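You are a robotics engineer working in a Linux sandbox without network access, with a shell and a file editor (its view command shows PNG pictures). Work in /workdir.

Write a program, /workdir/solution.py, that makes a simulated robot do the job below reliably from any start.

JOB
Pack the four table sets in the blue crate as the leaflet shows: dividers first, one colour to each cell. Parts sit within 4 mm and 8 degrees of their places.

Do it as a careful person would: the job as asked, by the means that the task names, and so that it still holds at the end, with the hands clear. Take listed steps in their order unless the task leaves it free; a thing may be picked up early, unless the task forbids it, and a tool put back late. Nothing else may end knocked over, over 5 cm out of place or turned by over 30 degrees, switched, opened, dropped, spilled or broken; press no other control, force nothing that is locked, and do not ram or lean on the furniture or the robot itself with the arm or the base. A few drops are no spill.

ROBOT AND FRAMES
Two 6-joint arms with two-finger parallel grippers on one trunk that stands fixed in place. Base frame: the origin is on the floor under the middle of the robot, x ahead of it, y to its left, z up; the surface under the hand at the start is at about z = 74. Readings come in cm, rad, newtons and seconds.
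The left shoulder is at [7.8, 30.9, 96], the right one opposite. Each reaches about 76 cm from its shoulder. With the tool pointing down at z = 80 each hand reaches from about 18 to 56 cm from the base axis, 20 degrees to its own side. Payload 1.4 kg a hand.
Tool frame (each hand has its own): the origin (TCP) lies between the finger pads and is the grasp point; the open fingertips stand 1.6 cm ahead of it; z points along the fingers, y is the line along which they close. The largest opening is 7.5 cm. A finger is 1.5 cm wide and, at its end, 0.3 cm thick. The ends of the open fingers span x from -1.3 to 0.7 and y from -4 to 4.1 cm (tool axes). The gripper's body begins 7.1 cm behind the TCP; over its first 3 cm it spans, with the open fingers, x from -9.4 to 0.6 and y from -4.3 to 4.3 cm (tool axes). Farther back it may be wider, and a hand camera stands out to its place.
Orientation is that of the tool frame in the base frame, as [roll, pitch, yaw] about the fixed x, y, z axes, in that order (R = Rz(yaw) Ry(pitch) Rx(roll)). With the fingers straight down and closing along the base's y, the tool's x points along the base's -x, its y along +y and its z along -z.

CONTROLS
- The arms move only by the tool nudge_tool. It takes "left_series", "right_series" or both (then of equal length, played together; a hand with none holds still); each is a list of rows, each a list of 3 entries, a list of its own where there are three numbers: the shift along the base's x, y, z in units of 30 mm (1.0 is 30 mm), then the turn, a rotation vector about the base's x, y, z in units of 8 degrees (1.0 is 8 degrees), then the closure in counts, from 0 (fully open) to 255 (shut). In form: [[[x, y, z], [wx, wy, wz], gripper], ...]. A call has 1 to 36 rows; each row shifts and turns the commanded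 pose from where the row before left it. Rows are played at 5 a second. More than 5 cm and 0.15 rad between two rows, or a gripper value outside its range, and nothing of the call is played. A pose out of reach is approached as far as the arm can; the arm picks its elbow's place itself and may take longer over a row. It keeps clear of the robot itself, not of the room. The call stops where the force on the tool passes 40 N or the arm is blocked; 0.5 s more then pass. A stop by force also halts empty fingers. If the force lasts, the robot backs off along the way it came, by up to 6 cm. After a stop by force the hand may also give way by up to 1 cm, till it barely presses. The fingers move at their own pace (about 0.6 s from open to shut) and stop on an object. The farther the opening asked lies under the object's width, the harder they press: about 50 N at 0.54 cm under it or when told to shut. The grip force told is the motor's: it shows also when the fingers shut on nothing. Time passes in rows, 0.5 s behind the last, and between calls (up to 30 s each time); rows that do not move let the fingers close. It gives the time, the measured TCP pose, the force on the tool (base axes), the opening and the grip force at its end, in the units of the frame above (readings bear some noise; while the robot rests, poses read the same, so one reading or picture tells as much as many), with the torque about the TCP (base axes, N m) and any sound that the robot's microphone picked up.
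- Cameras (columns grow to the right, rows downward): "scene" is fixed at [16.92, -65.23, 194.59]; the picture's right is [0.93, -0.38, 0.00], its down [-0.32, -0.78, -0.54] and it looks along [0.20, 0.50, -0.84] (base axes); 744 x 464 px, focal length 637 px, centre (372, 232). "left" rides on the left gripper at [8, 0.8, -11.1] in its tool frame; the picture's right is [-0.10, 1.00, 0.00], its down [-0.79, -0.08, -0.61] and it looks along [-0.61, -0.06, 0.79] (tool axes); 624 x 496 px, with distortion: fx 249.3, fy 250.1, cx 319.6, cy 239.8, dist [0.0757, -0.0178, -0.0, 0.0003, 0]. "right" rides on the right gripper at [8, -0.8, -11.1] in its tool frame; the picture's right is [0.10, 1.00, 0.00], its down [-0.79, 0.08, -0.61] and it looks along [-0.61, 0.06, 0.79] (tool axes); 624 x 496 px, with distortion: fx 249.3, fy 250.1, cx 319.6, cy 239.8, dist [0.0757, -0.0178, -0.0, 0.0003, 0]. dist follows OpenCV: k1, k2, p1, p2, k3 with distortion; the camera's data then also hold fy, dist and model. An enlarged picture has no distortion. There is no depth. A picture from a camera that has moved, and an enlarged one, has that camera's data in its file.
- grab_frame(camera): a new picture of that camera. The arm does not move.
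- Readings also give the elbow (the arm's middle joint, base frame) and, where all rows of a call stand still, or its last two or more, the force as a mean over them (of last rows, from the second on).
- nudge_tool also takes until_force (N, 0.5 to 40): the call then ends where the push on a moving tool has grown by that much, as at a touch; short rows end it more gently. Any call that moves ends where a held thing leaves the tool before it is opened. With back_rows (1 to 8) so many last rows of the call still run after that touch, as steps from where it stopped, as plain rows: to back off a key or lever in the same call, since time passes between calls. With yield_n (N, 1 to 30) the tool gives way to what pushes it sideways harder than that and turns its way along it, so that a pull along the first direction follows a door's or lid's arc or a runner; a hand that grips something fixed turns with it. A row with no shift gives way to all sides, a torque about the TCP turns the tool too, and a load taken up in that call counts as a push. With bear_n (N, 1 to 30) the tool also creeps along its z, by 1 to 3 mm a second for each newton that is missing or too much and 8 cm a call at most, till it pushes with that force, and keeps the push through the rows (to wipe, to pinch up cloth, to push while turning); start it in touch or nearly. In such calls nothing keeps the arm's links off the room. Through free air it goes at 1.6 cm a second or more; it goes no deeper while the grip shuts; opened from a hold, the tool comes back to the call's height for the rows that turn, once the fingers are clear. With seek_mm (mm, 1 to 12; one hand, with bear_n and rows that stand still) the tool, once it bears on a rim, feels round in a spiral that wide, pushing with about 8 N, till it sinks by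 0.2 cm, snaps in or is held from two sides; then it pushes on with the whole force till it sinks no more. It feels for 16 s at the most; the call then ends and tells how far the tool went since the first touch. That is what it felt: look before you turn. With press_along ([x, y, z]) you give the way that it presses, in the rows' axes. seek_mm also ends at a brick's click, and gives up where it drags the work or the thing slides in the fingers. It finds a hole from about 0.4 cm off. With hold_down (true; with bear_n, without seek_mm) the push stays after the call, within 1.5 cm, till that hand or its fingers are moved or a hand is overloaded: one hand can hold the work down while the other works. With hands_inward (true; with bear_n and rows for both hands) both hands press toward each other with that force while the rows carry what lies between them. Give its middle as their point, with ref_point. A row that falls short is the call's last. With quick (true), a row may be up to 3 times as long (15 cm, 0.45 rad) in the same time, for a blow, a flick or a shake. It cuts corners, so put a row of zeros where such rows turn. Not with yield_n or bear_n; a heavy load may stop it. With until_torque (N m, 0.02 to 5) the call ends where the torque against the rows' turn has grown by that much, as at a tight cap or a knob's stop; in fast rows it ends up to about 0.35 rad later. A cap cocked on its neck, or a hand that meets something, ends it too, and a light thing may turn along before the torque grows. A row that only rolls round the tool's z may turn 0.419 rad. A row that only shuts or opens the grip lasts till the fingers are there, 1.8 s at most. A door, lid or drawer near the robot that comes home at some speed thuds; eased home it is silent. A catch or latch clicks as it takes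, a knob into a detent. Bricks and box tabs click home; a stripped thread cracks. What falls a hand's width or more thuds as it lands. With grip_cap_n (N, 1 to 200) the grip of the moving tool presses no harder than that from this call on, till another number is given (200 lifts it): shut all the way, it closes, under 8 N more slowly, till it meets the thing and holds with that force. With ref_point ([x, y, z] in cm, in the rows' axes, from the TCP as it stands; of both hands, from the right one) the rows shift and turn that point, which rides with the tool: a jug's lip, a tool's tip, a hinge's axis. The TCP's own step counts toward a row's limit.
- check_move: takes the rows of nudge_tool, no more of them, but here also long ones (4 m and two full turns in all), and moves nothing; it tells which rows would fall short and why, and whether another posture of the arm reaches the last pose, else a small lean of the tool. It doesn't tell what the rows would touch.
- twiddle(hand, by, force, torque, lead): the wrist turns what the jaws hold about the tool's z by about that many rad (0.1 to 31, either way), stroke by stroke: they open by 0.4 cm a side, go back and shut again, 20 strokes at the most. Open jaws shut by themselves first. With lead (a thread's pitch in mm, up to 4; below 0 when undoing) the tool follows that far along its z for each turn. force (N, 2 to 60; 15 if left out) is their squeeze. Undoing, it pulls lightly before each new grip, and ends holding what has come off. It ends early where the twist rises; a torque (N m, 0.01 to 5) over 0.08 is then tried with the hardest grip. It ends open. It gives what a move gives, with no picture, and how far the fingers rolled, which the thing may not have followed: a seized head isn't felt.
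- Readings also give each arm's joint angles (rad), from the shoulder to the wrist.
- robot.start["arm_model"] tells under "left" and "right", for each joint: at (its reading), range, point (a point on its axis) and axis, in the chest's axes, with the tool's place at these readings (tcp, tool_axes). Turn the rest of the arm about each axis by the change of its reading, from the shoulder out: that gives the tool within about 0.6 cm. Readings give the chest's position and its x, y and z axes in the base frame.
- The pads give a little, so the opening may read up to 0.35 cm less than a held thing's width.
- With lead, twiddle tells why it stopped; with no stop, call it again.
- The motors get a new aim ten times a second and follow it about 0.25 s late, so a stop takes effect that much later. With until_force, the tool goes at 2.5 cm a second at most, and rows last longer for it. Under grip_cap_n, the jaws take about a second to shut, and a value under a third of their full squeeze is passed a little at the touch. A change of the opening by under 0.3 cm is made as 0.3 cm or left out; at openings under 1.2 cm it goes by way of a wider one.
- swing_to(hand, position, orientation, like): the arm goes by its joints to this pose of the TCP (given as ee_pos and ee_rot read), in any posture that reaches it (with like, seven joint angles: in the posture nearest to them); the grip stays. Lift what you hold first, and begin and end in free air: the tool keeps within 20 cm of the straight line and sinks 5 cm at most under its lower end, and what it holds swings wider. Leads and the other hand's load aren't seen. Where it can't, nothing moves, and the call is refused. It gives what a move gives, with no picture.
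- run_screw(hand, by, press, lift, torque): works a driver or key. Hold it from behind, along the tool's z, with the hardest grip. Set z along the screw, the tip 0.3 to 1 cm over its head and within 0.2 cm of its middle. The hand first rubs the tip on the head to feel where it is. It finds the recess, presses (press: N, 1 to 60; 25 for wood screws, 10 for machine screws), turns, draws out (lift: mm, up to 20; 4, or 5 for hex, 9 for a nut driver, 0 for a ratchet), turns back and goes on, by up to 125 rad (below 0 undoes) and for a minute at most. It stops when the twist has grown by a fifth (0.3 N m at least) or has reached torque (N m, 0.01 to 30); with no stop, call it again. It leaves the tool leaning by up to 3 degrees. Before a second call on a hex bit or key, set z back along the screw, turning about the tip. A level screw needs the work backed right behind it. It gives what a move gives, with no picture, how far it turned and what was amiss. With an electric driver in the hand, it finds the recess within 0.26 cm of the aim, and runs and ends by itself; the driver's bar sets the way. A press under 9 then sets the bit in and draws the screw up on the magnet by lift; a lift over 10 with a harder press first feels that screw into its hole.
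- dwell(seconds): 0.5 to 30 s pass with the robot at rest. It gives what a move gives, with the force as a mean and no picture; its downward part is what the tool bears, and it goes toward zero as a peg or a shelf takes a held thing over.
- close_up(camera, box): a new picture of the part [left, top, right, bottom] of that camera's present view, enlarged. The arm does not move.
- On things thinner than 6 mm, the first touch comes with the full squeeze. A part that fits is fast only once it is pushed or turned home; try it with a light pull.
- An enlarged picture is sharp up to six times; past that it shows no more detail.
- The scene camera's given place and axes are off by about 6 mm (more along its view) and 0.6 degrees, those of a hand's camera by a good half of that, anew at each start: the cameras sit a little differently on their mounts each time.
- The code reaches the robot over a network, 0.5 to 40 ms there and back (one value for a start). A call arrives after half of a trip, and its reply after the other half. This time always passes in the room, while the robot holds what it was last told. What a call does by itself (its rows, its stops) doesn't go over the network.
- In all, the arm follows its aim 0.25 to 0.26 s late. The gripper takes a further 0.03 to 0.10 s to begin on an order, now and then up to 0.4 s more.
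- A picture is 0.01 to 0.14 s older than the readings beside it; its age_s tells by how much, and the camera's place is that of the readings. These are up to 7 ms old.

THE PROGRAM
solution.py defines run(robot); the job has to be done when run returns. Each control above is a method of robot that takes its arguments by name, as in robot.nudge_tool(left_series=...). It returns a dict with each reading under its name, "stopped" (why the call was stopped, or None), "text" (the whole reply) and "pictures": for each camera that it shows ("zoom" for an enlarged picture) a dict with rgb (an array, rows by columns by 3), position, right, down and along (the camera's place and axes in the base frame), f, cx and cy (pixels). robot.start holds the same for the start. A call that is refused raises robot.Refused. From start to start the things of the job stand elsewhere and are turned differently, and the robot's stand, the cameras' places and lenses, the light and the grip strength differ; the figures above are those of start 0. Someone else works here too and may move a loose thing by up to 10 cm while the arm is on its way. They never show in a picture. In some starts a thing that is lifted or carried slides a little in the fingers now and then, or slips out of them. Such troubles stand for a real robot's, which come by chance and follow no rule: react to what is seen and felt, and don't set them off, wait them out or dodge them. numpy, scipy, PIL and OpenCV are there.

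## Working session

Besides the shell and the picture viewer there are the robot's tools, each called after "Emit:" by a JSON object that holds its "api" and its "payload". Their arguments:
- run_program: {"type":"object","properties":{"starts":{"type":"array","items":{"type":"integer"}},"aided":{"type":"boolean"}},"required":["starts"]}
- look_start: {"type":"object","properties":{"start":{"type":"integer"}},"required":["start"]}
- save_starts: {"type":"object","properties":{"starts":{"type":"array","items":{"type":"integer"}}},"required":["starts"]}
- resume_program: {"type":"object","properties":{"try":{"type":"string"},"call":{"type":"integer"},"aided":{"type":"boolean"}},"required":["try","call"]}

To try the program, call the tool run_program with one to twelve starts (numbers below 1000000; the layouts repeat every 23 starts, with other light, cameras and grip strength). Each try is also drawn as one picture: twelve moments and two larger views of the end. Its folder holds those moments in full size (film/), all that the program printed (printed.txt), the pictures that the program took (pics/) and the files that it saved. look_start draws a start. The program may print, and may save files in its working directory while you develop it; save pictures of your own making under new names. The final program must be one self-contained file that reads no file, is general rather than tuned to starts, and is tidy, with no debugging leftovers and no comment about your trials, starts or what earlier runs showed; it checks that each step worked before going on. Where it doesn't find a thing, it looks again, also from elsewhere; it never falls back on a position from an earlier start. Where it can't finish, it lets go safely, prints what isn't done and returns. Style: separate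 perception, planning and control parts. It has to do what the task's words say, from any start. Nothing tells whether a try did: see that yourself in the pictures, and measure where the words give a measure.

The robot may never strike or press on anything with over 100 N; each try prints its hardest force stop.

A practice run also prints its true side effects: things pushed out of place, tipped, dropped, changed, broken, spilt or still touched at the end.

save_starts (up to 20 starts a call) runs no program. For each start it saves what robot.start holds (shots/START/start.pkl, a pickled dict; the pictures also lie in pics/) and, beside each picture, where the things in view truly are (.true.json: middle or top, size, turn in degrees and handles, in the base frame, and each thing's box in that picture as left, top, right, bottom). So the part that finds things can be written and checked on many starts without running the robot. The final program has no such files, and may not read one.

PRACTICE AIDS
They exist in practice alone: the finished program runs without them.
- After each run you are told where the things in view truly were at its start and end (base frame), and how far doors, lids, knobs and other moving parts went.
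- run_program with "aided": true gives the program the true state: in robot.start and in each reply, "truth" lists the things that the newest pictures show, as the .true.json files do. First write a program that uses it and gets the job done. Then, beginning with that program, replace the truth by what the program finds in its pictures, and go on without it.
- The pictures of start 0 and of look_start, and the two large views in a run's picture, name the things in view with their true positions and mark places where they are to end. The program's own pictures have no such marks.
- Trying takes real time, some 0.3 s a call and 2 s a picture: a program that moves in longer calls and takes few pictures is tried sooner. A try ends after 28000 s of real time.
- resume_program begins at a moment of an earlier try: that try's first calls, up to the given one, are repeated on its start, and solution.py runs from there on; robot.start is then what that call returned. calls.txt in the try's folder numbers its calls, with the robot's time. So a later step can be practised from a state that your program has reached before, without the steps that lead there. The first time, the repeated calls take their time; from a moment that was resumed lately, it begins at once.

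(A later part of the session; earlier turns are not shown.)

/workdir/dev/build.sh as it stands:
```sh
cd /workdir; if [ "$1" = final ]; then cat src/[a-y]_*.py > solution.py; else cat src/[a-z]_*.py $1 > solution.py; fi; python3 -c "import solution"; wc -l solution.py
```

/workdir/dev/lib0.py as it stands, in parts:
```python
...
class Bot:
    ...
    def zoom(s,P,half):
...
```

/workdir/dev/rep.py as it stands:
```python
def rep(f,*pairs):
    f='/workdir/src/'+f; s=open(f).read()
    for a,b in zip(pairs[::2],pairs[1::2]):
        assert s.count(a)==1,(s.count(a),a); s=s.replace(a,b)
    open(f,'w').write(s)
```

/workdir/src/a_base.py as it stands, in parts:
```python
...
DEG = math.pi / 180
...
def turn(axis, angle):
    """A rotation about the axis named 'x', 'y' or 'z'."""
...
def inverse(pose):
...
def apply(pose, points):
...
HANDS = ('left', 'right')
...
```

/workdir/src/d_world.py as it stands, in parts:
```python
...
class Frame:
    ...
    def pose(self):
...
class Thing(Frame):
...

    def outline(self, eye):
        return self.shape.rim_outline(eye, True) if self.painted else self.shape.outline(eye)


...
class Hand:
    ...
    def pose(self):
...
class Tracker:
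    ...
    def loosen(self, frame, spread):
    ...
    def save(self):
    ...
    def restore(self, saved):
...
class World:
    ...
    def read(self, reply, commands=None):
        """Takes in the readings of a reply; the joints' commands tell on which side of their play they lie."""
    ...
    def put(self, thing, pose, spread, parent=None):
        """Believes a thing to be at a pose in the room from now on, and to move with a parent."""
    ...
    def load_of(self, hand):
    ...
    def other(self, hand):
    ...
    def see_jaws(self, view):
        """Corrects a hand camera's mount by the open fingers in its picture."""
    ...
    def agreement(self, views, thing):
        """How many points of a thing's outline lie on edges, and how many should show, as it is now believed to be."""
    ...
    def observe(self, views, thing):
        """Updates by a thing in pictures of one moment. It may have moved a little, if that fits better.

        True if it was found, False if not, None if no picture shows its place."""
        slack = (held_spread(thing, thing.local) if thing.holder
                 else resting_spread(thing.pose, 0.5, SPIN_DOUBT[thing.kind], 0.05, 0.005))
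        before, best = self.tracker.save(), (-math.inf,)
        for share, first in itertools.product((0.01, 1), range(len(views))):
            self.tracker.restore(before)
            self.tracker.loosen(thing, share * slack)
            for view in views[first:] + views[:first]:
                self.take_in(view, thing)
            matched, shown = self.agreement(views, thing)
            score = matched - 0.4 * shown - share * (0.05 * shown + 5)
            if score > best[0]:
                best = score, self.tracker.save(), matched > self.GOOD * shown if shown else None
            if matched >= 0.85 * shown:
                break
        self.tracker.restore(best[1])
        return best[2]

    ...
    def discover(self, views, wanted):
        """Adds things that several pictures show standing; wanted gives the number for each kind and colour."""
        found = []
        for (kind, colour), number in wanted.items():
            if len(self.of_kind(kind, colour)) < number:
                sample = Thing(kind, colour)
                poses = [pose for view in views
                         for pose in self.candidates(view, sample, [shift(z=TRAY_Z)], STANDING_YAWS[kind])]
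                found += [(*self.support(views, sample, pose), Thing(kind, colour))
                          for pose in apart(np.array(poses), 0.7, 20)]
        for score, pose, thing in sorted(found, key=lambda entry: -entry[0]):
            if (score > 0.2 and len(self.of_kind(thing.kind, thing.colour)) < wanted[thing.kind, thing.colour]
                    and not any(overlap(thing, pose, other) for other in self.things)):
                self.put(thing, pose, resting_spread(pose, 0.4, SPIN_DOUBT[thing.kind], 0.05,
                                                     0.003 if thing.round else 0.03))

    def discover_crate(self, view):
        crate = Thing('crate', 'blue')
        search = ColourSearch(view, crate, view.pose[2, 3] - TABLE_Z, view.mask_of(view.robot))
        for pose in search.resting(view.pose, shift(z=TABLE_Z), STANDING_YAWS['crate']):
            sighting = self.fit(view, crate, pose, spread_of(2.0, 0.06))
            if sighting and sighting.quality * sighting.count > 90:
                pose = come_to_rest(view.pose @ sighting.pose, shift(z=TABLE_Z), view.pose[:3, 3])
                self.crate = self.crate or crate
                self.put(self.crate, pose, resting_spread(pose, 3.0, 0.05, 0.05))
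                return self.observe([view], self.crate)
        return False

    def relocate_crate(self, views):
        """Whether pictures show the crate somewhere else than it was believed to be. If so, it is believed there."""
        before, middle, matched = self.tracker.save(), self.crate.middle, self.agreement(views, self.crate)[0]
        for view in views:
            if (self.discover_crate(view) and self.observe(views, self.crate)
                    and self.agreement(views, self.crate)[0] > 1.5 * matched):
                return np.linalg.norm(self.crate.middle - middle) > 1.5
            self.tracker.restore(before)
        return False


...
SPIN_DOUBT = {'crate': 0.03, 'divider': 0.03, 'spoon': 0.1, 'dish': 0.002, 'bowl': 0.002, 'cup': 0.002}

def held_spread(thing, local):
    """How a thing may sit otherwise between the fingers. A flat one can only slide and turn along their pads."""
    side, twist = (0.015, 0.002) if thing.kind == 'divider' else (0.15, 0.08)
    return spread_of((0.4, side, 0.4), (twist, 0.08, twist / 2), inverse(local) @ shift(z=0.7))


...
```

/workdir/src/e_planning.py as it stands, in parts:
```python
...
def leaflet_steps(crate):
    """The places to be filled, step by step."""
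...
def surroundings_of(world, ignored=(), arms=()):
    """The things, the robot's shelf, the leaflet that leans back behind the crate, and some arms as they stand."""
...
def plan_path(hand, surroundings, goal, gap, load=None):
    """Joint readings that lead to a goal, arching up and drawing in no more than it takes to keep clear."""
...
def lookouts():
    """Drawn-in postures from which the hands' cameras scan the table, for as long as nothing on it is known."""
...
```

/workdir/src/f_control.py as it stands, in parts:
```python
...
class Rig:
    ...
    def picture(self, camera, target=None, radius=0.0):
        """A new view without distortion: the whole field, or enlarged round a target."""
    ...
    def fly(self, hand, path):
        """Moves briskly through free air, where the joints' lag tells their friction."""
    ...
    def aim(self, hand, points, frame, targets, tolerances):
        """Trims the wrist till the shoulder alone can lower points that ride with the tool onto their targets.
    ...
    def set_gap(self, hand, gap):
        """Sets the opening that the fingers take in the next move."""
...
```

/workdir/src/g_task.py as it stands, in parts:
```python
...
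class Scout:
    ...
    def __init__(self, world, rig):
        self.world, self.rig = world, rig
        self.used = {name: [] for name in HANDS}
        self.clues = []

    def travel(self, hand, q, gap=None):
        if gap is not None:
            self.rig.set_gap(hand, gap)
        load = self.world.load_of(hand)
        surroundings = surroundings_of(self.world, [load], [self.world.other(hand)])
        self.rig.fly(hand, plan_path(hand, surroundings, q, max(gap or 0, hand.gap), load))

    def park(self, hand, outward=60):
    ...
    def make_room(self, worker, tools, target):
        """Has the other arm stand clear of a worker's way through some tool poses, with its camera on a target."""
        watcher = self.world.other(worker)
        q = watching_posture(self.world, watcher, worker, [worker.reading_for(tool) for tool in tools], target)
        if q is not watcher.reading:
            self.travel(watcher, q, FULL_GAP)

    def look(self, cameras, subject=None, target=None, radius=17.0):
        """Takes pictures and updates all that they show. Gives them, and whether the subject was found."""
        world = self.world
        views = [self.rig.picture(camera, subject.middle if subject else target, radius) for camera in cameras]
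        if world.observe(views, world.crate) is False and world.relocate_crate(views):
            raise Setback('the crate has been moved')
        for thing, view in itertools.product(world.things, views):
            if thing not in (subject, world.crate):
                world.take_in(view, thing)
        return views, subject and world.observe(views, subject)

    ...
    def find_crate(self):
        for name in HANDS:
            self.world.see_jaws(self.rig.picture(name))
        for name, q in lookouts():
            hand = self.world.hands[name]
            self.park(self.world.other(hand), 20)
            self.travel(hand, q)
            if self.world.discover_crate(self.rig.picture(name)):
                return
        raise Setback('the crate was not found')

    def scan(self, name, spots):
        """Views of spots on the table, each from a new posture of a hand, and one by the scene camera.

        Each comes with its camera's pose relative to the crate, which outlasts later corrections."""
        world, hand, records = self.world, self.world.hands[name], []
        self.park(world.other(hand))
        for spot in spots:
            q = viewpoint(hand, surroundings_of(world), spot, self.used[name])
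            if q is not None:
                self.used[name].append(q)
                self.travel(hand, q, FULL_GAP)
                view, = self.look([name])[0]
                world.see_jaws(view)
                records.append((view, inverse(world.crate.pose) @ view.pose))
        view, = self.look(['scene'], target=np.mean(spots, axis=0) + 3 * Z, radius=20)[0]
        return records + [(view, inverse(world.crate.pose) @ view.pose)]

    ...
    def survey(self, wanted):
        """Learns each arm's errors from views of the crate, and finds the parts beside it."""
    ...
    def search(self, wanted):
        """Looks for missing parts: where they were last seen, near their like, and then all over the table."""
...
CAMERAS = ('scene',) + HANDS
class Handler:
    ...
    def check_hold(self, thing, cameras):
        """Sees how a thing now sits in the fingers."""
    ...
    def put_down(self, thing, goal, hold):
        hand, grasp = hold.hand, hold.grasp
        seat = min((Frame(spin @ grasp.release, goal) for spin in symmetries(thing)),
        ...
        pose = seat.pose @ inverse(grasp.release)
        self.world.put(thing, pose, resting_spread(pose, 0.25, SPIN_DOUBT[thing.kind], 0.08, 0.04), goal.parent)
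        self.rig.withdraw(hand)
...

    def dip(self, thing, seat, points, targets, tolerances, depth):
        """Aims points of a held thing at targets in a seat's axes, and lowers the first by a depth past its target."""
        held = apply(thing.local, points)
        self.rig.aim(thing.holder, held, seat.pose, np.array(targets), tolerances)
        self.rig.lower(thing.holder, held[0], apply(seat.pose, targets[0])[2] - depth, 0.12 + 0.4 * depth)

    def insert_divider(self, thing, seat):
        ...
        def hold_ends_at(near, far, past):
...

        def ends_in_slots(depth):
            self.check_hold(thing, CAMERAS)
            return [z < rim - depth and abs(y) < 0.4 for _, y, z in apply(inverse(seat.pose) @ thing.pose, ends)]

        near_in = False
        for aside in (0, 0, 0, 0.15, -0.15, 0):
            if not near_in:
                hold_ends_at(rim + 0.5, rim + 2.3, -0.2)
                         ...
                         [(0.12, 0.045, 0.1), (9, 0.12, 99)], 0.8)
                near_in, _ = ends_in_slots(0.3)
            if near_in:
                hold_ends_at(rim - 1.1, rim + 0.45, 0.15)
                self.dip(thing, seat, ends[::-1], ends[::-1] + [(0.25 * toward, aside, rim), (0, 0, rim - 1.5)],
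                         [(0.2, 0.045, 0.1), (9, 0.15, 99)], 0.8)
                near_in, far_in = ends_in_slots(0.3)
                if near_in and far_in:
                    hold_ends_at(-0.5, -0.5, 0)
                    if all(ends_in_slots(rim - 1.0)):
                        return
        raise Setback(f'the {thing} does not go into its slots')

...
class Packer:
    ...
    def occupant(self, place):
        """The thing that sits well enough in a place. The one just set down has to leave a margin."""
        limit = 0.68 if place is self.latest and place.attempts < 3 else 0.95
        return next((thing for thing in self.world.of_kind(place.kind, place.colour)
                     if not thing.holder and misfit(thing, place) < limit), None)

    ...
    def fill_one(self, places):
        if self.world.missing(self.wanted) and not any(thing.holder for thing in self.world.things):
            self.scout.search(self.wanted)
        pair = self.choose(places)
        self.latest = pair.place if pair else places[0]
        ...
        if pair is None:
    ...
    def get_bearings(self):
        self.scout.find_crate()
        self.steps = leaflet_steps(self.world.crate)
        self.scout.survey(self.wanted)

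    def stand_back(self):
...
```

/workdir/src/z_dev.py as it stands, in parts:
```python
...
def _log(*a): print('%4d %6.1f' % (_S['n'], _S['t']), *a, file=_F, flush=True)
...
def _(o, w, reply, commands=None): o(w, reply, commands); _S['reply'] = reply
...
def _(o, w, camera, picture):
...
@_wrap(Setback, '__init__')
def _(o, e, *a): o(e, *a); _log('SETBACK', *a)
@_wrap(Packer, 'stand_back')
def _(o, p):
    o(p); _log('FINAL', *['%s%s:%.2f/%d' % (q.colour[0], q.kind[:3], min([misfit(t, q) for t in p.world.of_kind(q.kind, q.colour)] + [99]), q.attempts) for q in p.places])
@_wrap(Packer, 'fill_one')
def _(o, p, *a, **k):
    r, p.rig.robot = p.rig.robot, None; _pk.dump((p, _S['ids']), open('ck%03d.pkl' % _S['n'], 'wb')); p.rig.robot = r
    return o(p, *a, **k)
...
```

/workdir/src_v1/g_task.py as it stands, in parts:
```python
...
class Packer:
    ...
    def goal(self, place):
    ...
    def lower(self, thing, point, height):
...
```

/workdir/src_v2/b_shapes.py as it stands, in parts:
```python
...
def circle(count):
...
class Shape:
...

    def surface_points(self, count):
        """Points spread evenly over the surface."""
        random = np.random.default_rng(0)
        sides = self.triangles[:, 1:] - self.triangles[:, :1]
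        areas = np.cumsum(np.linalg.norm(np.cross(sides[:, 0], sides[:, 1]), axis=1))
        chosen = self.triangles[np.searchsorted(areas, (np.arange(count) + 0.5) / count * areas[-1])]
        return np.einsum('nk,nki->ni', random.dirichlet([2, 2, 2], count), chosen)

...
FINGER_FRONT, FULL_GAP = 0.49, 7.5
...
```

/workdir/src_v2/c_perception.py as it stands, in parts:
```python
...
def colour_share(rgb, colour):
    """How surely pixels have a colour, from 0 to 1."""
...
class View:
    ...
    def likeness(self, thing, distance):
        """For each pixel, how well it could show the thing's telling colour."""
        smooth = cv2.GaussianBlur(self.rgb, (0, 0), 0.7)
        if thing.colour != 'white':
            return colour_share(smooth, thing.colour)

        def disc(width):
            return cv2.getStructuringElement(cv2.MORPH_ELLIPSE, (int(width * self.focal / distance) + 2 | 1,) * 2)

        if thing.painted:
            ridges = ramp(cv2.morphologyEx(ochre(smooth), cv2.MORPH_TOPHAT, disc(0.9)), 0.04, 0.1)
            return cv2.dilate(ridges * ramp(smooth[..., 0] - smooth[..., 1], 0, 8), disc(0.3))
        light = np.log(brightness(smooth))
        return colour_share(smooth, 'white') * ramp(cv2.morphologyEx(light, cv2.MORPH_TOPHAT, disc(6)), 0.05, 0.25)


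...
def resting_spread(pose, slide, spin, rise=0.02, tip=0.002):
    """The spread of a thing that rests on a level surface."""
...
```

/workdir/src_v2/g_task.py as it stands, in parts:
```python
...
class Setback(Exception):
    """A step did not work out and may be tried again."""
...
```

View /workdir/dev/a.png

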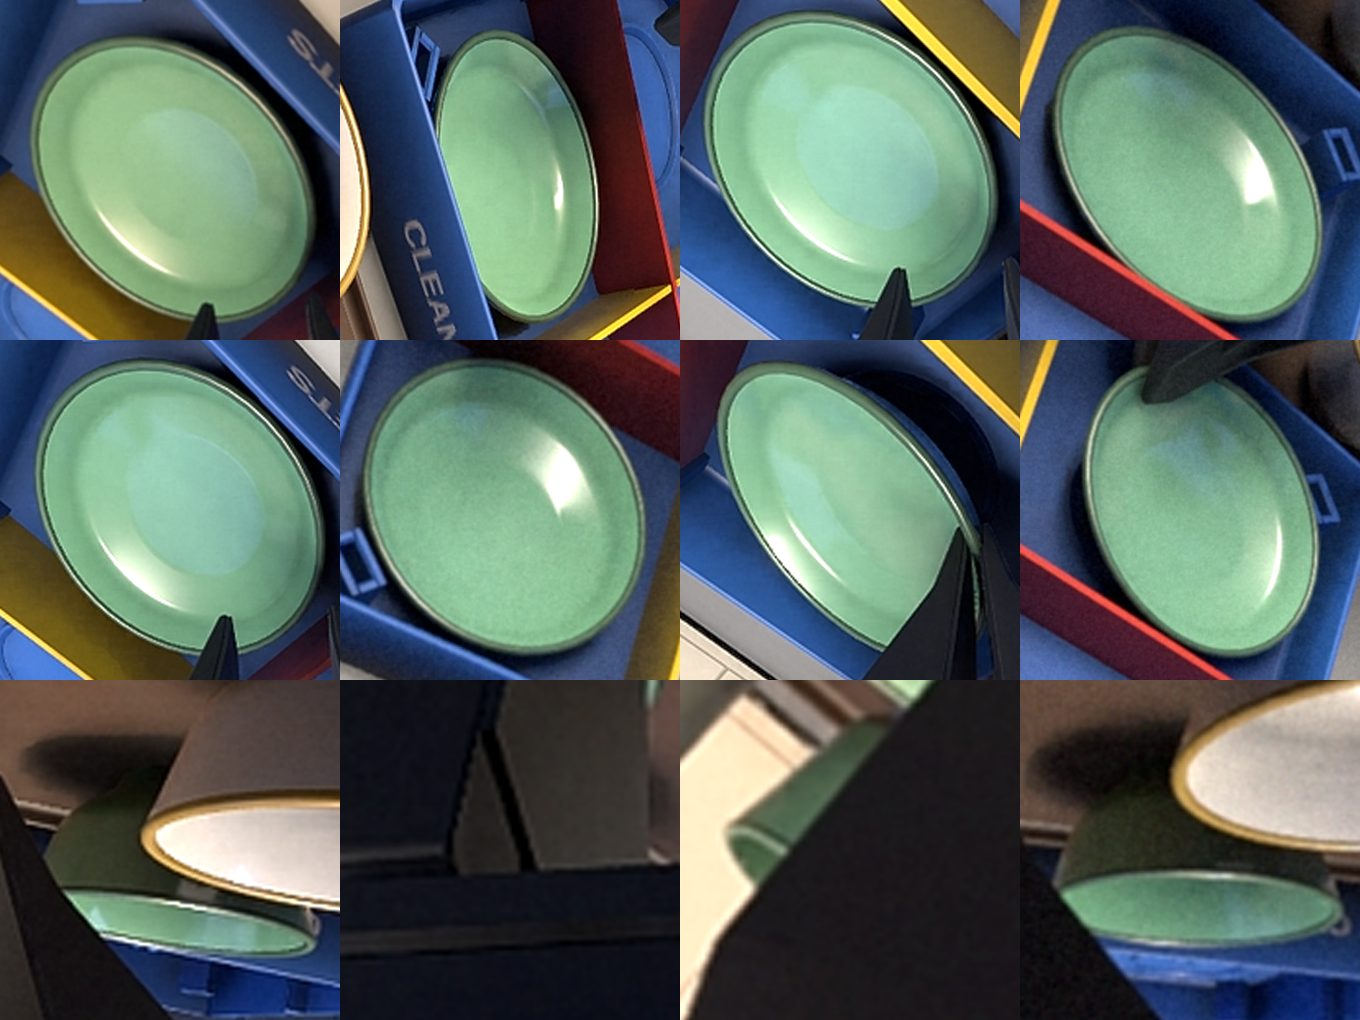

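```bash
cd /workdir && for d in runs/*; do echo -n "$(basename $d):$(ls $d/pics/*.png 2>/dev/null| wc -l) "; done; echo; grep -l "PUT gcup" runs/*/log.txt; grep -h -E "PUT g(cup|bow)|PICK g(cup|bow)" $(grep -l "PUT gcup" runs/*/log.txt | tail -1) | cut -c1-60
```

```text
002_start1:3 004_start11:13 005_start11:11 006_start11:6 007_start11:23 008_start3:49 008_start6:49 009_start11:12 009_start3:6 010_start11:11 010_start3:46 011_start3:3 012_start12:30 013_start11:141 013_start12:158 013_start3:154 014_start3:3 015_start1:62 015_start3:68 016_start12:69 016_start7:24 017_start12:227 017_start7:271 
```

```bash
cd /workdir && grep -h -i -E "cup" runs/013_start11/log.txt runs/013_start3/log.txt | cut -c1-70 | head -30; ls runs/013_start11 | grep ov | tr '\n' ' ' | tail -c 700
```

```text
ov171.jpg ov175.jpg ov178.jpg ov179.jpg ov181.jpg ov183.jpg ov190.jpg ov191.jpg ov193.jpg ov195.jpg ov196.jpg ov206.jpg ov209.jpg ov210.jpg ov212.jpg ov214.jpg ov222.jpg ov224.jpg ov229.jpg ov230.jpg ov232.jpg ov234.jpg ov235.jpg ov239.jpg ov242.jpg ov243.jpg ov245.jpg ov247.jpg ov251.jpg ov252.jpg ov254.jpg ov256.jpg ov257.jpg ov260.jpg ov263.jpg ov264.jpg ov266.jpg ov268.jpg ov273.jpg ov274.jpg ov276.jpg ov278.jpg ov279.jpg ov284.jpg ov287.jpg ov288.jpg ov290.jpg ov292.jpg ov295.jpg ov296.jpg ov298.jpg ov300.jpg ov301.jpg ov305.jpg ov308.jpg ov309.jpg ov311.jpg ov313.jpg ov319.jpg ov320.jpg ov322.jpg ov324.jpg ov325.jpg ov331.jpg ov334.jpg ov335.jpg ov337.jpg ov339.jpg ov344.jpg ov345.jpg 
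```

```bash
cd /workdir && python3 - <<'E'
import glob,cv2,numpy as np
fs=[]
for r,idx in (('013_start11',(-42,-36,-30)),('013_start3',(-50,-44,-38))):
    f=sorted(glob.glob(f'runs/{r}/pics/*zoom.png'),key=lambda f:int(f.split('/')[-1].split('_')[0])); fs+=[f[i] for i in idx]
ims=[cv2.resize(np.clip(cv2.imread(f)*1.2,0,255).astype(np.uint8),(500,397)) for f in fs]
cv2.imwrite('dev/a.png',np.vstack([np.hstack(ims[:3]),np.hstack(ims[3:])]))
E
```

```text
(no output)
```

View /workdir/dev/a.png

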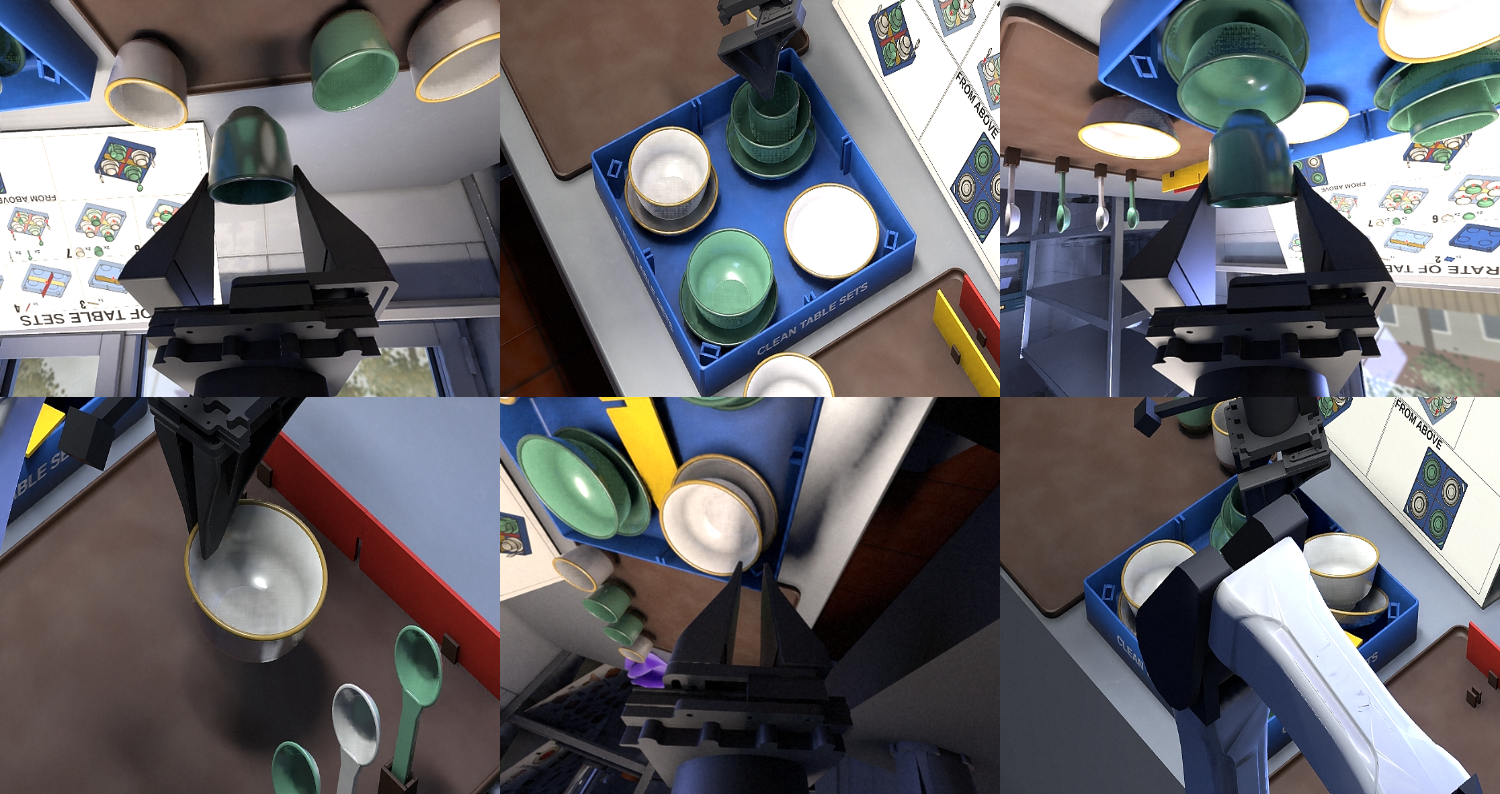

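```bash
cd /workdir && awk '$1>=54&&$1<=151' runs/017_start12/log.txt | grep -E "look|PUT" | sed -E 's/ +/ /g; s/look (True|False).*true-est/L/' | cut -c1-110; awk '$1>=65&&$1<=76' runs/017_start12/log.txt | grep move| sed -E 's/ +/ /g' | cut -c1-130
```

```text
 54 116.7 PUT ydiv10 [0. 0. 0.4] cost 3.1 elbow 1.00
 57 120.6 L [ 1.1 -1.6 -3.1] tilt 1/0 [ -0.06 12.06 1.73 0.04 -13.34 1.7 ]
 61 124.1 L [ 0.1 -0.2 -1.9] tilt 3/3 [ -0.22 12.82 1.47 -0.25 -12.55 0.11]
 68 131.4 L [ 0.5 -1. -1.4] tilt 3/3 [ -0.08 12.68 0.66 -0.05 -12.69 -0.56]
 78 143.9 L [ 0.4 -0.1 -1.5] tilt 3/3 [ -0.08 12.71 -0.28 -0.02 -12.64 -1.82]
 84 151.8 L [ 0.6 -0.3 -2.2] tilt 4/4 [ -0.09 12.74 -0.54 -0.03 -12.6 -2.22]
 88 155.0 L [ 1.1 -1.1 -3. ] tilt 1/1 [ -0.16 12.83 -3.76 -0.09 -12.56 -4.04]
 92 159.6 L [-0.5 0.1 -0.5] tilt 0/0 [ 0.14 12.68 -4.17 -0.01 -12.72 -4.12]
 95 167.7 L [ 1.6 -0.2 -1.4] tilt 0/0 
 98 170.6 L [ 0.9 -1. -1.4] tilt 0/0 
 102 178.3 PUT rdiv17 [0. 0. 0.4] cost 3.0 elbow 0.97
 105 184.1 L [ 0.8 -1. -0.4] tilt 1/2 [ 12.77 -0.65 1.66 -12.63 -0.6 2.22]
 109 187.7 L [ 1.3 -1.2 -0.5] tilt 3/3 [ 12.57 -0.21 1.68 -12.79 -0.36 0.23]
 122 202.6 L [ 1.2 -1.6 -1.1] tilt 4/3 [ 12.58 0.12 1.06 -12.78 0.09 -0.44]
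 129 209.5 L [ 1.3 -1.8 -1.4] tilt 4/3 [ 12.58 0.09 -0.28 -12.78 0.12 -1.84]
 135 217.9 L [ 1.3 -1.6 -2.2] tilt 4/4 [ 12.58 0.05 -0.25 -12.76 0.1 -1.9 ]
 143 228.3 L [ 0.9 -1.3 -1.2] tilt 4/3 [ 12.61 -0. -0.35 -12.75 0.11 -1.8 ]
 147 231.4 L [-0.1 -0.8 -1.1] tilt 1/0 [ 12.63 0.07 -3.88 -12.77 0.12 -4.1 ]
 151 236.0 L [ 0.5 -0.5 -0.1] tilt 0/1 [ 12.67 -0.01 -4.1 -12.73 0.07 -4.27]
 65 131.4 move r [-0.17 -0.15 -0.89] miss [0.9 0.9 1.2] dq [ 0 -2 1 -5 0 -3] F [-3 -2 2] 0.21
 69 134.6 move r [ 0.02 -0.18 -0.45] miss [ 0.8 1.5 -0.1] dq [ 0 10 -17 8 -5 -1] F [11 9 -1] 0.21
 70 135.9 move r [ 0.07 -0.12 -0.06] miss [-0.9 1. -0.4] dq [ 1 0 3 -4 -6 -2] F [2 2 0] 0.21
 71 137.2 move r [-0. -0.19 -0.09] miss [0. 1.8 0.8] dq [ 0 0 1 -7 -8 0] F [ 4 4 -1] 0.21
 72 138.5 move r [-0.01 -0.18 -0.09] miss [0.2 1.6 1. ] dq [ 0 0 0 -6 -8 -1] F [ 6 5 -2] 0.21
 73 139.8 move r [-0.01 -0.15 -0.07] miss [0.1 1.4 0.6] dq [ 1 0 0 -5 -3 0] F [ 4 5 -2] 0.21
 74 142.5 move r [-0.15 -0.14 -0.73] miss [0.7 2. 5.7] dq [ 1 -10 0 -2 -3 0] F [-2 -1 3] 0.21
 75 143.9 move r [-0.16 -0.14 -0.77] miss [1.8 1.9 3.2] dq [ 0 -4 0 -8 -1 0] F [1 0 3] 0.21
```

```bash
cd /workdir && cat > /tmp/e.py <<'E'
exec(open('/workdir/dev/rep.py').read())
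rep('g_task.py','''        if gap is not None:
            self.rig.set_gap(hand, gap)
        load = self.world.load_of(hand)
        surroundings = surroundings_of(self.world, [load], [self.world.other(hand)])
        self.rig.fly(hand, plan_path(hand, surroundings, q, max(gap or 0, hand.gap), load))
''','''        """Takes an arm to joint readings; empty fingers take a gap on the way."""
        load = self.world.load_of(hand)
        if not load:
            self.rig.set_gap(hand, gap)
        surroundings = surroundings_of(self.world, [load], [self.world.other(hand)])
        self.rig.fly(hand, plan_path(hand, surroundings, q, hand.gap if load else max(gap, hand.gap), load))
''','def travel(self, hand, q, gap=None):','def travel(self, hand, q, gap=FULL_GAP):',
'self.travel(watcher, q, FULL_GAP)','self.travel(watcher, q)','self.travel(hand, q, FULL_GAP)','self.travel(hand, q)',
'''        if world.observe(views, world.crate) is False and world.relocate_crate(views):
            raise Setback('the crate has been moved')
''','''        if world.observe(views, world.crate) is False:
            matched, shown = world.agreement(views, world.crate)
            if matched < 0.45 * (shown - 20):
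                self.crate_known = False
                raise Setback('the crate is not where it was')
''',
'''        self.clues = []

    def travel''','''        self.clues, self.crate_known = [], False

    def travel''',
'''        for name in HANDS:
            self.world.see_jaws(self.rig.picture(name))
        for name, q in lookouts():
            hand = self.world.hands[name]
            self.park(self.world.other(hand), 20)
            self.travel(hand, q)
            if self.world.discover_crate(self.rig.picture(name)):
                return
''','''        for name, q in lookouts():
            hand = self.world.hands[name]
            self.park(self.world.other(hand), 20)
            self.travel(hand, q)
            self.crate_known = self.world.discover_crate(self.rig.picture(name))
            if self.crate_known:
                return
''',
'''resting_spread(pose, 0.25, SPIN_DOUBT[thing.kind], 0.08, 0.04), goal.parent)''','''resting_spread(pose, *SETTLING[thing.kind]), goal.parent)''',
'''        """Aims points of a held thing at targets in a seat's axes, and lowers the first by a depth past its target."""
        held = apply(thing.local, points)
        self.rig.aim(thing.holder, held, seat.pose, np.array(targets), tolerances)
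        self.rig.lower(thing.holder, held[0], apply(seat.pose, targets[0])[2] - depth, 0.12 + 0.4 * depth)
''','''        """Aims points of a held thing at targets in a seat's axes, and lowers the first by a depth past its target."""
        held = apply(thing.local, points)
        self.rig.aim(thing.holder, held, seat.pose, np.array(targets), tolerances)
        self.rig.lower(thing.holder, held[0], apply(seat.pose, targets[0])[2] - depth, 0.12 + 0.3 * depth)
''',
'''                hold_ends_at(rim - 1.1, rim + 0.45, 0.15)
                self.dip(thing, seat, ends[::-1], ends[::-1] + [(0.25 * toward, aside, rim), (0, 0, rim - 1.5)],
                         [(0.2, 0.045, 0.1), (9, 0.15, 99)], 0.8)
                near_in, far_in = ends_in_slots(0.3)
                if near_in and far_in:
                    hold_ends_at(-0.5, -0.5, 0)
                    if all(ends_in_slots(rim - 1.0)):
                        return
''','''                hold_ends_at(rim - 1.0, rim + 0.6, 0.1)
                for height, leeway, depth in ((0.25, 0.1, 0), (0.1, 0.05, 1.0)):
                    self.dip(thing, seat, ends[::-1], ends[::-1] + [(0.1 * toward, aside, rim + height), 2.7 * Z],
                             [(0.15, leeway, 0.1), (9, 0.15, 99)], depth)
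                hold_ends_at(-0.5, -0.5, 0)
                near_depth, far_depth = depths_in_slots()
                if min(near_depth, far_depth) > rim - 1.0:
                    return
''',
'''        def ends_in_slots(depth):
            self.check_hold(thing, CAMERAS)
            return [z < rim - depth and abs(y) < 0.4 for _, y, z in apply(inverse(seat.pose) @ thing.pose, ends)]

        near_in = False
''','''        def depths_in_slots():
            self.check_hold(thing, CAMERAS)
            return [(rim - z) * (abs(y) < 0.4) for _, y, z in apply(inverse(seat.pose) @ thing.pose, ends)]

        near_depth = 0
''','if not near_in:','if near_depth < 0.3:','''                near_in, _ = ends_in_slots(0.3)
            if near_in:''','''                near_depth, _ = depths_in_slots()
            if near_depth >= 0.3:''',
'''        limit = 0.68 if place is self.latest and place.attempts < 3 else 0.95
''','''        limit = 0.7 if place is self.latest and place.attempts < 3 and place.kind in ('bowl', 'cup') else 1.0
''',
'''        if self.world.missing(self.wanted) and not any(thing.holder for thing in self.world.things):
            self.scout.search(self.wanted)
''','''        if not self.scout.crate_known:
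            self.scout.find_crate()
        missing = self.world.missing(self.wanted)
        if any(missing[place.kind, place.colour] for place in places):
            self.scout.search(self.wanted)
''',
'''        self.scout.find_crate()
        self.steps = leaflet_steps(self.world.crate)
        self.scout.survey(self.wanted)
''','''        for name in HANDS:
            self.world.see_jaws(self.rig.picture(name))
        self.scout.find_crate()
        self.steps = leaflet_steps(self.world.crate)
        self.scout.survey(self.wanted)
        self.scout.search(self.wanted)
''')
s=open('/workdir/src/d_world.py').read()
rep('d_world.py',s[s.index('\n    def relocate_crate'):s.index('\n\nSTANDING_YAWS')],'',
'''resting_spread(thing.pose, 0.5, SPIN_DOUBT[thing.kind], 0.05, 0.005))''','''resting_spread(thing.pose, 0.5, SPIN_DOUBT[thing.kind], *((0.4, 0.08) if thing.parent else (0.05, 0.005))))''',
'''for share, first in itertools.product((0.01, 1), range(len(views))):
            self.tracker.restore(before)
            self.tracker.loosen(thing, share * slack)''','''for share, first in itertools.product((0, 1), range(len(views))):
            self.tracker.restore(before)
            self.tracker.loosen(thing, slack if share else creep)''',
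'''        before, best = self.tracker.save(), (-math.inf,)
''','''        creep = slack / 100 if thing.holder else resting_spread(thing.pose, 0.05, SPIN_DOUBT[thing.kind] / 10, 0, 0)
        before, best = self.tracker.save(), (-math.inf,)
''',
'''

def held_spread''','''# How a part that is let go settles off its aim: sideways, about the vertical, in height and in tilt.
SETTLING = {'divider': (0.04, 0.003, 0.02, 0.002), 'spoon': (0.06, 0.08, 0.02, 0.03), 'dish': (0.2, 0, 0.02, 0.002),
            'bowl': (0.2, 0, 0.03, 0.005), 'cup': (0.2, 0, 0.04, 0.015)}


def held_spread''')
rep('b_shapes.py','''    def outline(self, eye):
        """The outer side of the walls' rounded tops."""''','''    def surface_points(self, count):
        """Points high on the walls, which show whatever the crate holds."""
        around = circle(count)
        return around / abs(around).max(axis=1, keepdims=True) * (self.HALF - 0.3) + (self.HEIGHT - 1) * Z

    def outline(self, eye):
        """The outer side of the walls' rounded tops."""''')
rep('z_dev.py','''def _(o, e, *a): o(e, *a); _log('SETBACK', *a)''','''def _(o, e, *a):
    o(e, *a); _log('SETBACK', *a); _S['sb'] = _S.get('sb', 0) + 1
    if _S['sb'] > _MAXSB: raise RuntimeError('too many setbacks')
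_MAXSB = 2''','''    r, p.rig.robot = p.rig.robot, None;''','''    if sum(q.attempts for q in p.places) > 4 + _MAXSB + sum(q.attempts > 0 for q in p.places): raise RuntimeError('too many redos')
    r, p.rig.robot = p.rig.robot, None;''')
E
python3 /tmp/e.py; sh dev/build.sh; cat > dev/t15.py <<'E'
exec(open('/workdir/dev/rp.py').read())
for run,ns in (('017_start12',[9,12,14,46,175,197,232,235,279,281,283,285,286]),('017_start7',[9,12,25,285,287,289,291,292,569,577])):
  for n in ns:
    try: w,V,(f,T)=load(run,'w%03d'%n)
    except FileNotFoundError: continue
    c=[x for x in T if x['name']=='blue crate']
    for v in V:
        s=w.tracker.save(); t0=time.time(); r=w.discover_crate(v); P=w.crate.pose
        print(run,n,v.camera,r,P[:2,3].round(1),round(math.atan2(P[1,0],P[0,0])/DEG),c and (c[0]['centre'],c[0]['yaw']+90,c[0]['tilt']),'%.1fs'%(time.time()-t0)); w.tracker.restore(s)
E
python3 dev/t15.py
```

```text
2172 solution.py
017_start12 12 left True [45.8 16.6] -1 ([44.5, 17.0, 76.3], 0.0, 0) 0.2s
017_start12 14 left False [45.4 17.2] -1 ([44.5, 17.0, 76.3], 0.0, 0) 0.3s
017_start12 46 right False [45.3 17.5] 0 ([44.5, 17.0, 76.3], 0.0, 0) 0.0s
017_start12 175 left False [45.1 17.4] 1 ([44.5, 17.0, 76.3], 0.0, 0) 0.1s
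017_start12 175 right False [45.1 17.4] 1 ([44.5, 17.0, 76.3], 0.0, 0) 0.1s
017_start12 197 left False [45.1 17.5] 0 ([44.5, 17.0, 76.3], 0.0, 0) 0.1s
017_start12 197 right True [45.1 17.5] 0 ([44.5, 17.0, 76.3], 0.0, 0) 0.1s
017_start12 232 left False [41.9 16. ] 19 ([40.8, 15.4, 76.9], 18.0, 2) 0.2s
017_start12 232 right True [41.5 16.1] 19 ([40.8, 15.4, 76.9], 18.0, 2) 0.2s
017_start12 235 scene True [41.5 15.8] 19 ([40.8, 15.4, 76.9], 18.0, 2) 0.1s
017_start12 235 left False [41.9 16. ] 19 ([40.8, 15.4, 76.9], 18.0, 2) 0.2s
017_start12 235 right True [41.5 16.1] 19 ([40.8, 15.4, 76.9], 18.0, 2) 0.2s
017_start12 281 left True [41.6 15.8] 19 ([40.9, 15.3, 76.9], 19.0, 2) 0.2s
017_start12 283 left True [41.8 15.9] -70 ([40.9, 15.3, 76.9], 19.0, 2) 0.1s
017_start12 285 left True [41.5 16.2] 19 ([40.9, 15.3, 76.9], 19.0, 2) 0.2s
017_start12 286 scene False [45.1 17.3] 1 ([40.9, 15.3, 76.9], 19.0, 2) 0.1s
017_start7 9 left True [49.7 26.4] -2 ([49.5, 27.0, 76.3], 0.0, 0) 0.3s
017_start7 12 left False [49.7 26.5] -2 ([49.5, 27.0, 76.3], 0.0, 0) 0.1s
017_start7 25 left False [49.  26.1] -1 ([49.5, 27.0, 76.3], 0.0, 0) 0.1s
017_start7 287 left True [43.7 27.8] 43 ([43.8, 28.3, 77.4], 44.0, 0) 0.1s
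017_start7 289 left True [43.6 28.1] 44 ([43.8, 28.3, 77.4], 44.0, 0) 0.1s
017_start7 291 left False [49.7 26.6] 0 ([43.8, 28.3, 77.4], 44.0, 0) 0.1s
017_start7 292 scene True [44.3 27. ] -47 ([43.8, 28.3, 77.4], 44.0, 0) 0.2s
017_start7 569 scene True [44.4 27.1] 42 ([43.8, 28.4, 77.4], 43.0, 0) 0.1s
017_start7 577 scene False [50.4 27.1] -2 ([43.8, 28.4, 77.4], 43.0, 0) 0.1s
```

```bash
cd /workdir && cat > /tmp/e.py <<'E'
exec(open('/workdir/dev/rep.py').read())
s=open('/workdir/src/b_shapes.py').read()
a=s.index('    def surface_points(self, count):\n        """Points high'); b=s.index('    def outline',a)
rep('b_shapes.py',s[a:b],'')
rep('c_perception.py','''        if thing.colour != 'white':
            return colour_share(smooth, thing.colour)

        def disc(width):
            return cv2.getStructuringElement(cv2.MORPH_ELLIPSE, (int(width * self.focal / distance) + 2 | 1,) * 2)

''','''
        def disc(width):
            return cv2.getStructuringElement(cv2.MORPH_ELLIPSE, (int(width * self.focal / distance) + 2 | 1,) * 2)

        if thing.kind == 'crate':
            return cv2.morphologyEx(colour_share(smooth, thing.colour), cv2.MORPH_CLOSE, disc(11))
        if thing.colour != 'white':
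            return colour_share(smooth, thing.colour)
''','''could show the thing's telling colour."""''','''could show the thing's telling colour. The crate's covers what is in it."""''')
rep('d_world.py','''        crate = Thing('crate', 'blue')
''','''        """Finds the crate in a picture, turned as little as can be from how it was believed to stand."""
        crate = self.crate or Thing('crate', 'blue')
''','''                self.crate = self.crate or crate
                self.put(self.crate, pose, resting_spread(pose, 3.0, 0.05, 0.05))
                return self.observe([view], self.crate)
''','''                pose = max((pose @ turn('z', quarter * 90 * DEG) for quarter in range(4)),
                           key=lambda turned: turned[:3, 0] @ crate.pose[:3, 0])
                self.crate = crate
                self.put(crate, pose, resting_spread(pose, 3.0, 0.05, 0.05))
                return self.observe([view], crate)
''')
E
python3 /tmp/e.py; sh dev/build.sh; python3 dev/t15.py | cut -c5-100
```

```text
2172 solution.py
start12 12 left True [45.8 16.6] -1 ([44.5, 17.0, 76.3], 0.0, 0) 1.4s
start12 14 left True [44.9 17. ] -1 ([44.5, 17.0, 76.3], 0.0, 0) 0.4s
start12 46 right False [45.3 17.5] 0 ([44.5, 17.0, 76.3], 0.0, 0) 2.3s
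start12 175 left False [45.1 17.4] 1 ([44.5, 17.0, 76.3], 0.0, 0) 3.7s
start12 175 right False [45.1 17.4] 1 ([44.5, 17.0, 76.3], 0.0, 0) 4.1s
start12 197 left True [45.2 17.5] 0 ([44.5, 17.0, 76.3], 0.0, 0) 2.6s
start12 197 right False [45.1 17.5] 0 ([44.5, 17.0, 76.3], 0.0, 0) 1.8s
start12 232 left False [45.1 17.4] 0 ([40.8, 15.4, 76.9], 18.0, 2) 3.0s
start12 232 right True [41.5 16.1] 19 ([40.8, 15.4, 76.9], 18.0, 2) 1.1s
start12 235 scene True [41.5 15.7] 19 ([40.8, 15.4, 76.9], 18.0, 2) 1.2s
start12 235 left False [45.1 17.4] 0 ([40.8, 15.4, 76.9], 18.0, 2) 2.4s
start12 235 right True [41.5 16.1] 19 ([40.8, 15.4, 76.9], 18.0, 2) 1.1s
start12 281 left True [41.6 15.7] 19 ([40.9, 15.3, 76.9], 19.0, 2) 1.3s
start12 283 left True [41.8 15.9] 19 ([40.9, 15.3, 76.9], 19.0, 2) 0.3s
start12 285 left True [41.5 16.2] 19 ([40.9, 15.3, 76.9], 19.0, 2) 1.2s
start12 286 scene False [45.1 17.3] 1 ([40.9, 15.3, 76.9], 19.0, 2) 2.5s
start7 9 left True [49.7 26.4] -2 ([49.5, 27.0, 76.3], 0.0, 0) 0.4s
start7 12 left True [50.  26.4] -2 ([49.5, 27.0, 76.3], 0.0, 0) 0.3s
start7 25 left False [49.  26.1] -1 ([49.5, 27.0, 76.3], 0.0, 0) 0.4s
start7 287 left True [43.5 27.6] 43 ([43.8, 28.3, 77.4], 44.0, 0) 0.4s
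start7 289 left True [43.6 28.1] 44 ([43.8, 28.3, 77.4], 44.0, 0) 0.3s
start7 291 left False [49.7 26.6] 0 ([43.8, 28.3, 77.4], 44.0, 0) 0.3s
start7 292 scene True [44.3 27. ] 43 ([43.8, 28.3, 77.4], 44.0, 0) 1.7s
start7 569 scene True [44.4 27.1] 42 ([43.8, 28.4, 77.4], 43.0, 0) 1.6s
start7 577 scene False [50.4 27.1] -2 ([43.8, 28.4, 77.4], 43.0, 0) 2.0s
```

```bash
cd /workdir && python3 - <<'E'
exec(open('/workdir/dev/rep.py').read())
rep('c_perception.py','cv2.MORPH_CLOSE, disc(11))','cv2.MORPH_CLOSE, np.ones_like(disc(9)))')
E
sh dev/build.sh; cat > dev/ev.sh <<'E'
for r in "$@"; do echo "== $r"; grep -E "PICK|PLACED|SETBACK|FOUND|TEXT|FINAL|Error" /workdir/runs/$r/log.txt | sed -E 's/ +/ /g; s/\[ /[/g; s/ \]/]/g; s/\.([] ])/\1/g; s/true-est/te/; s/(FOUND [0-9]+).*MISSING/\1/; s/(PICK [a-z0-9]+ .)[a-z]+ cost ([0-9.]+) \[[^]]*\]/\1 c\2/; s/ (off|tilt|lean|elbow|misfit) / \1/g' | cut -d' ' -f2,4- | cut -c1-230 | awk '/PICK/{printf "%s | ",$0; next}{print}'; done
E
```

```text
2172 solution.py
```

Emit:
{"api": "run_program", "payload": {"starts": [2,13], "aided": true}}

```text
start 2: the program ran to its end; ended at 333 s after 196 calls; force stops 0; side effects: none; picture: runs/018_start2/film.png
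truly, at the start (base frame, cm): blue crate middle [51.2, 6.9, 76.3], turned -90.0 degrees; yellow divider middle [60.9, -25.5, 76.5], turned -91.0 degrees; red divider middle [64.2, -25.5, 76.5], turned -91.0 degrees; white side dish middle [39.7, 44.2, 75.6], turned -90.0 degrees; white soup bowl middle [39.0, -15.8, 76.7], turned -91.0 degrees; white tasting cup middle [62.5, 48.5, 77.2], turned -90.0 degrees; white soup spoon middle [37.3, -38.0, 80.7], turned -91.0 degrees; green side dish middle [39.7, 30.7, 75.6], turned -90.0 degrees; green soup bowl middle [38.9, -27.6, 76.7], turned -91.0 degrees; green tasting cup middle [62.5, 40.7, 77.2], turned -90.0 degrees; green soup spoon middle [42.9, -38.1, 80.7], turned -91.0 degrees; white side dish middle [52.2, 44.2, 75.6], turned -90.0 degrees; white soup bowl middle [51.1, -27.7, 76.7], turned -91.0 degrees; white tasting cup middle [62.5, 25.1, 77.2], turned -90.0 degrees; white soup spoon middle [48.5, -38.1, 80.7], turned -91.0 degrees; green side dish middle [52.1, 28.1, 75.6], turned 179.0 degrees
truly, at the end (base frame, cm): blue crate middle [51.2, 6.9, 76.3], turned -90.0 degrees; yellow divider middle [51.2, 6.8, 76.5], turned -90.0 degrees; red divider middle [51.2, 6.9, 76.5], turned 180.0 degrees; white side dish middle [57.8, 0.3, 75.6], turned -51.0 degrees; white soup bowl middle [38.6, -16.0, 76.7], turned -93.0 degrees; white tasting cup middle [62.5, 48.5, 77.2], turned -90.0 degrees; white soup spoon middle [36.1, -38.2, 80.7], turned -93.0 degrees; green side dish middle [58.0, 13.4, 75.6], turned -53.0 degrees; green soup bowl middle [38.0, -27.8, 76.7], turned -93.0 degrees; green tasting cup middle [62.5, 40.7, 77.2], turned -90.0 degrees; green soup spoon middle [41.7, -38.5,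 80.7], turned -93.0 degrees; white side dish middle [44.6, 13.3, 75.6], turned -120.0 degrees; white soup bowl middle [50.1, -28.4, 76.7], turned -93.0 degrees; white tasting cup middle [62.5, 25.1, 77.2], turned -90.0 degrees; white soup spoon middle [47.2, -38.8, 80.7], turned -93.0 degrees; green side dish middle [44.7, 0.4, 75.6], turned -150.0 degrees
Setback: the green bowl is out of reach.
Setback: the green bowl is out of reach.
on.py", line 2084, in <lambda>
    orig = getattr(cls, name); setattr(cls, name, lambda *a, **k: f(orig, *a, **k))
                                                                  ~^^^^^^^^^^^^^^^
  File "solution.py", line 2145, in _
    if _S['sb'] > _MAXSB: raise RuntimeError('too many setbacks')
                          ^^^^^^^^^^^^^^^^^^^^^^^^^^^^^^^^^^^^^^^
RuntimeError: too many setbacks

real 453 s cpu 42

start 13: the program ran to its end; ended at 711 s after 391 calls; force stops 0; side effects: none; picture: runs/018_start13/film.png
truly, at the start (base frame, cm): blue crate middle [44.5, 22.0, 76.3], turned -90.0 degrees; yellow divider middle [56.2, -8.9, 76.5], turned -88.0 degrees; red divider middle [59.5, -8.8, 76.5], turned -88.0 degrees; white side dish middle [34.7, 59.2, 75.6], turned -90.0 degrees; white soup bowl middle [33.9, -0.1, 76.7], turned -88.0 degrees; white tasting cup middle [57.5, 63.5, 77.2], turned -90.0 degrees; white soup spoon middle [33.1, -22.4, 80.7], turned -88.0 degrees; green side dish middle [34.7, 45.7, 75.6], turned -90.0 degrees; green soup bowl middle [34.3, -11.9, 76.7], turned -88.0 degrees; green tasting cup middle [57.5, 55.7, 77.2], turned -90.0 degrees; green soup spoon middle [38.7, -22.2, 80.7], turned -88.0 degrees; white side dish middle [47.2, 59.2, 75.6], turned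 -90.0 degrees; white soup bowl middle [46.4, -11.5, 76.7], turned -88.0 degrees; white tasting cup middle [57.5, 40.1, 77.2], turned -90.0 degrees; white soup spoon middle [44.3, -22.1, 80.7], turned -88.0 degrees; green side dish middle [47.2, 45.7, 75.6], turned -90.0 degrees
truly, at the end (base frame, cm): blue crate middle [44.5, 22.0, 76.3], turned -90.0 degrees; yellow divider middle [44.5, 22.0, 76.5], turned -90.0 degrees; red divider middle [44.5, 22.0, 76.5], turned 0.0 degrees; white side dish middle [38.0, 28.7, 75.6], turned -89.0 degrees; white soup bowl middle [51.0, 15.8, 77.2], turned -34.0 degrees; white tasting cup middle [57.5, 63.5, 77.2], turned -90.0 degrees; green side dish middle [51.0, 28.5, 75.6], turned -77.0 degrees; green soup bowl middle [37.4, 5.0, 77.4], turned -104.0 degrees; green tasting cup middle [57.5, 55.7, 77.2], turned -90.0 degrees; white side dish middle [51.0, 15.6, 75.6], turned -113.0 degrees; white soup bowl middle [38.0, 28.6, 77.2], turned 17.0 degrees; white tasting cup middle [57.5, 40.1, 77.2], turned -90.0 degrees; green side dish middle [38.2, 15.5, 75.6], turned -173.0 degrees; green soup bowl middle [50.6, 28.7, 77.2], turned -62.0 degrees; green tasting cup middle [57.5, 47.9, 77.2], turned -90.0 degrees; brown draining tray middle [45.0, 53.0, 74.5], turned -90.0 degrees
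Setback: the left arm was stopped: stopped in row 13 (left hand): the held thing left the tool; the commanded pose is now the measured one.
Setback: the left arm was stopped: stopped in row 10 (left hand): the held thing left the tool; the commanded pose is now the measured one.
on.py", line 2084, in <lambda>
    orig = getattr(cls, name); setattr(cls, name, lambda *a, **k: f(orig, *a, **k))
                                                                  ~^^^^^^^^^^^^^^^
  File "solution.py", line 2145, in _
    if _S['sb'] > _MAXSB: raise RuntimeError('too many setbacks')
                          ^^^^^^^^^^^^^^^^^^^^^^^^^^^^^^^^^^^^^^^
RuntimeError: too many setbacks

real 942 s cpu 58
```

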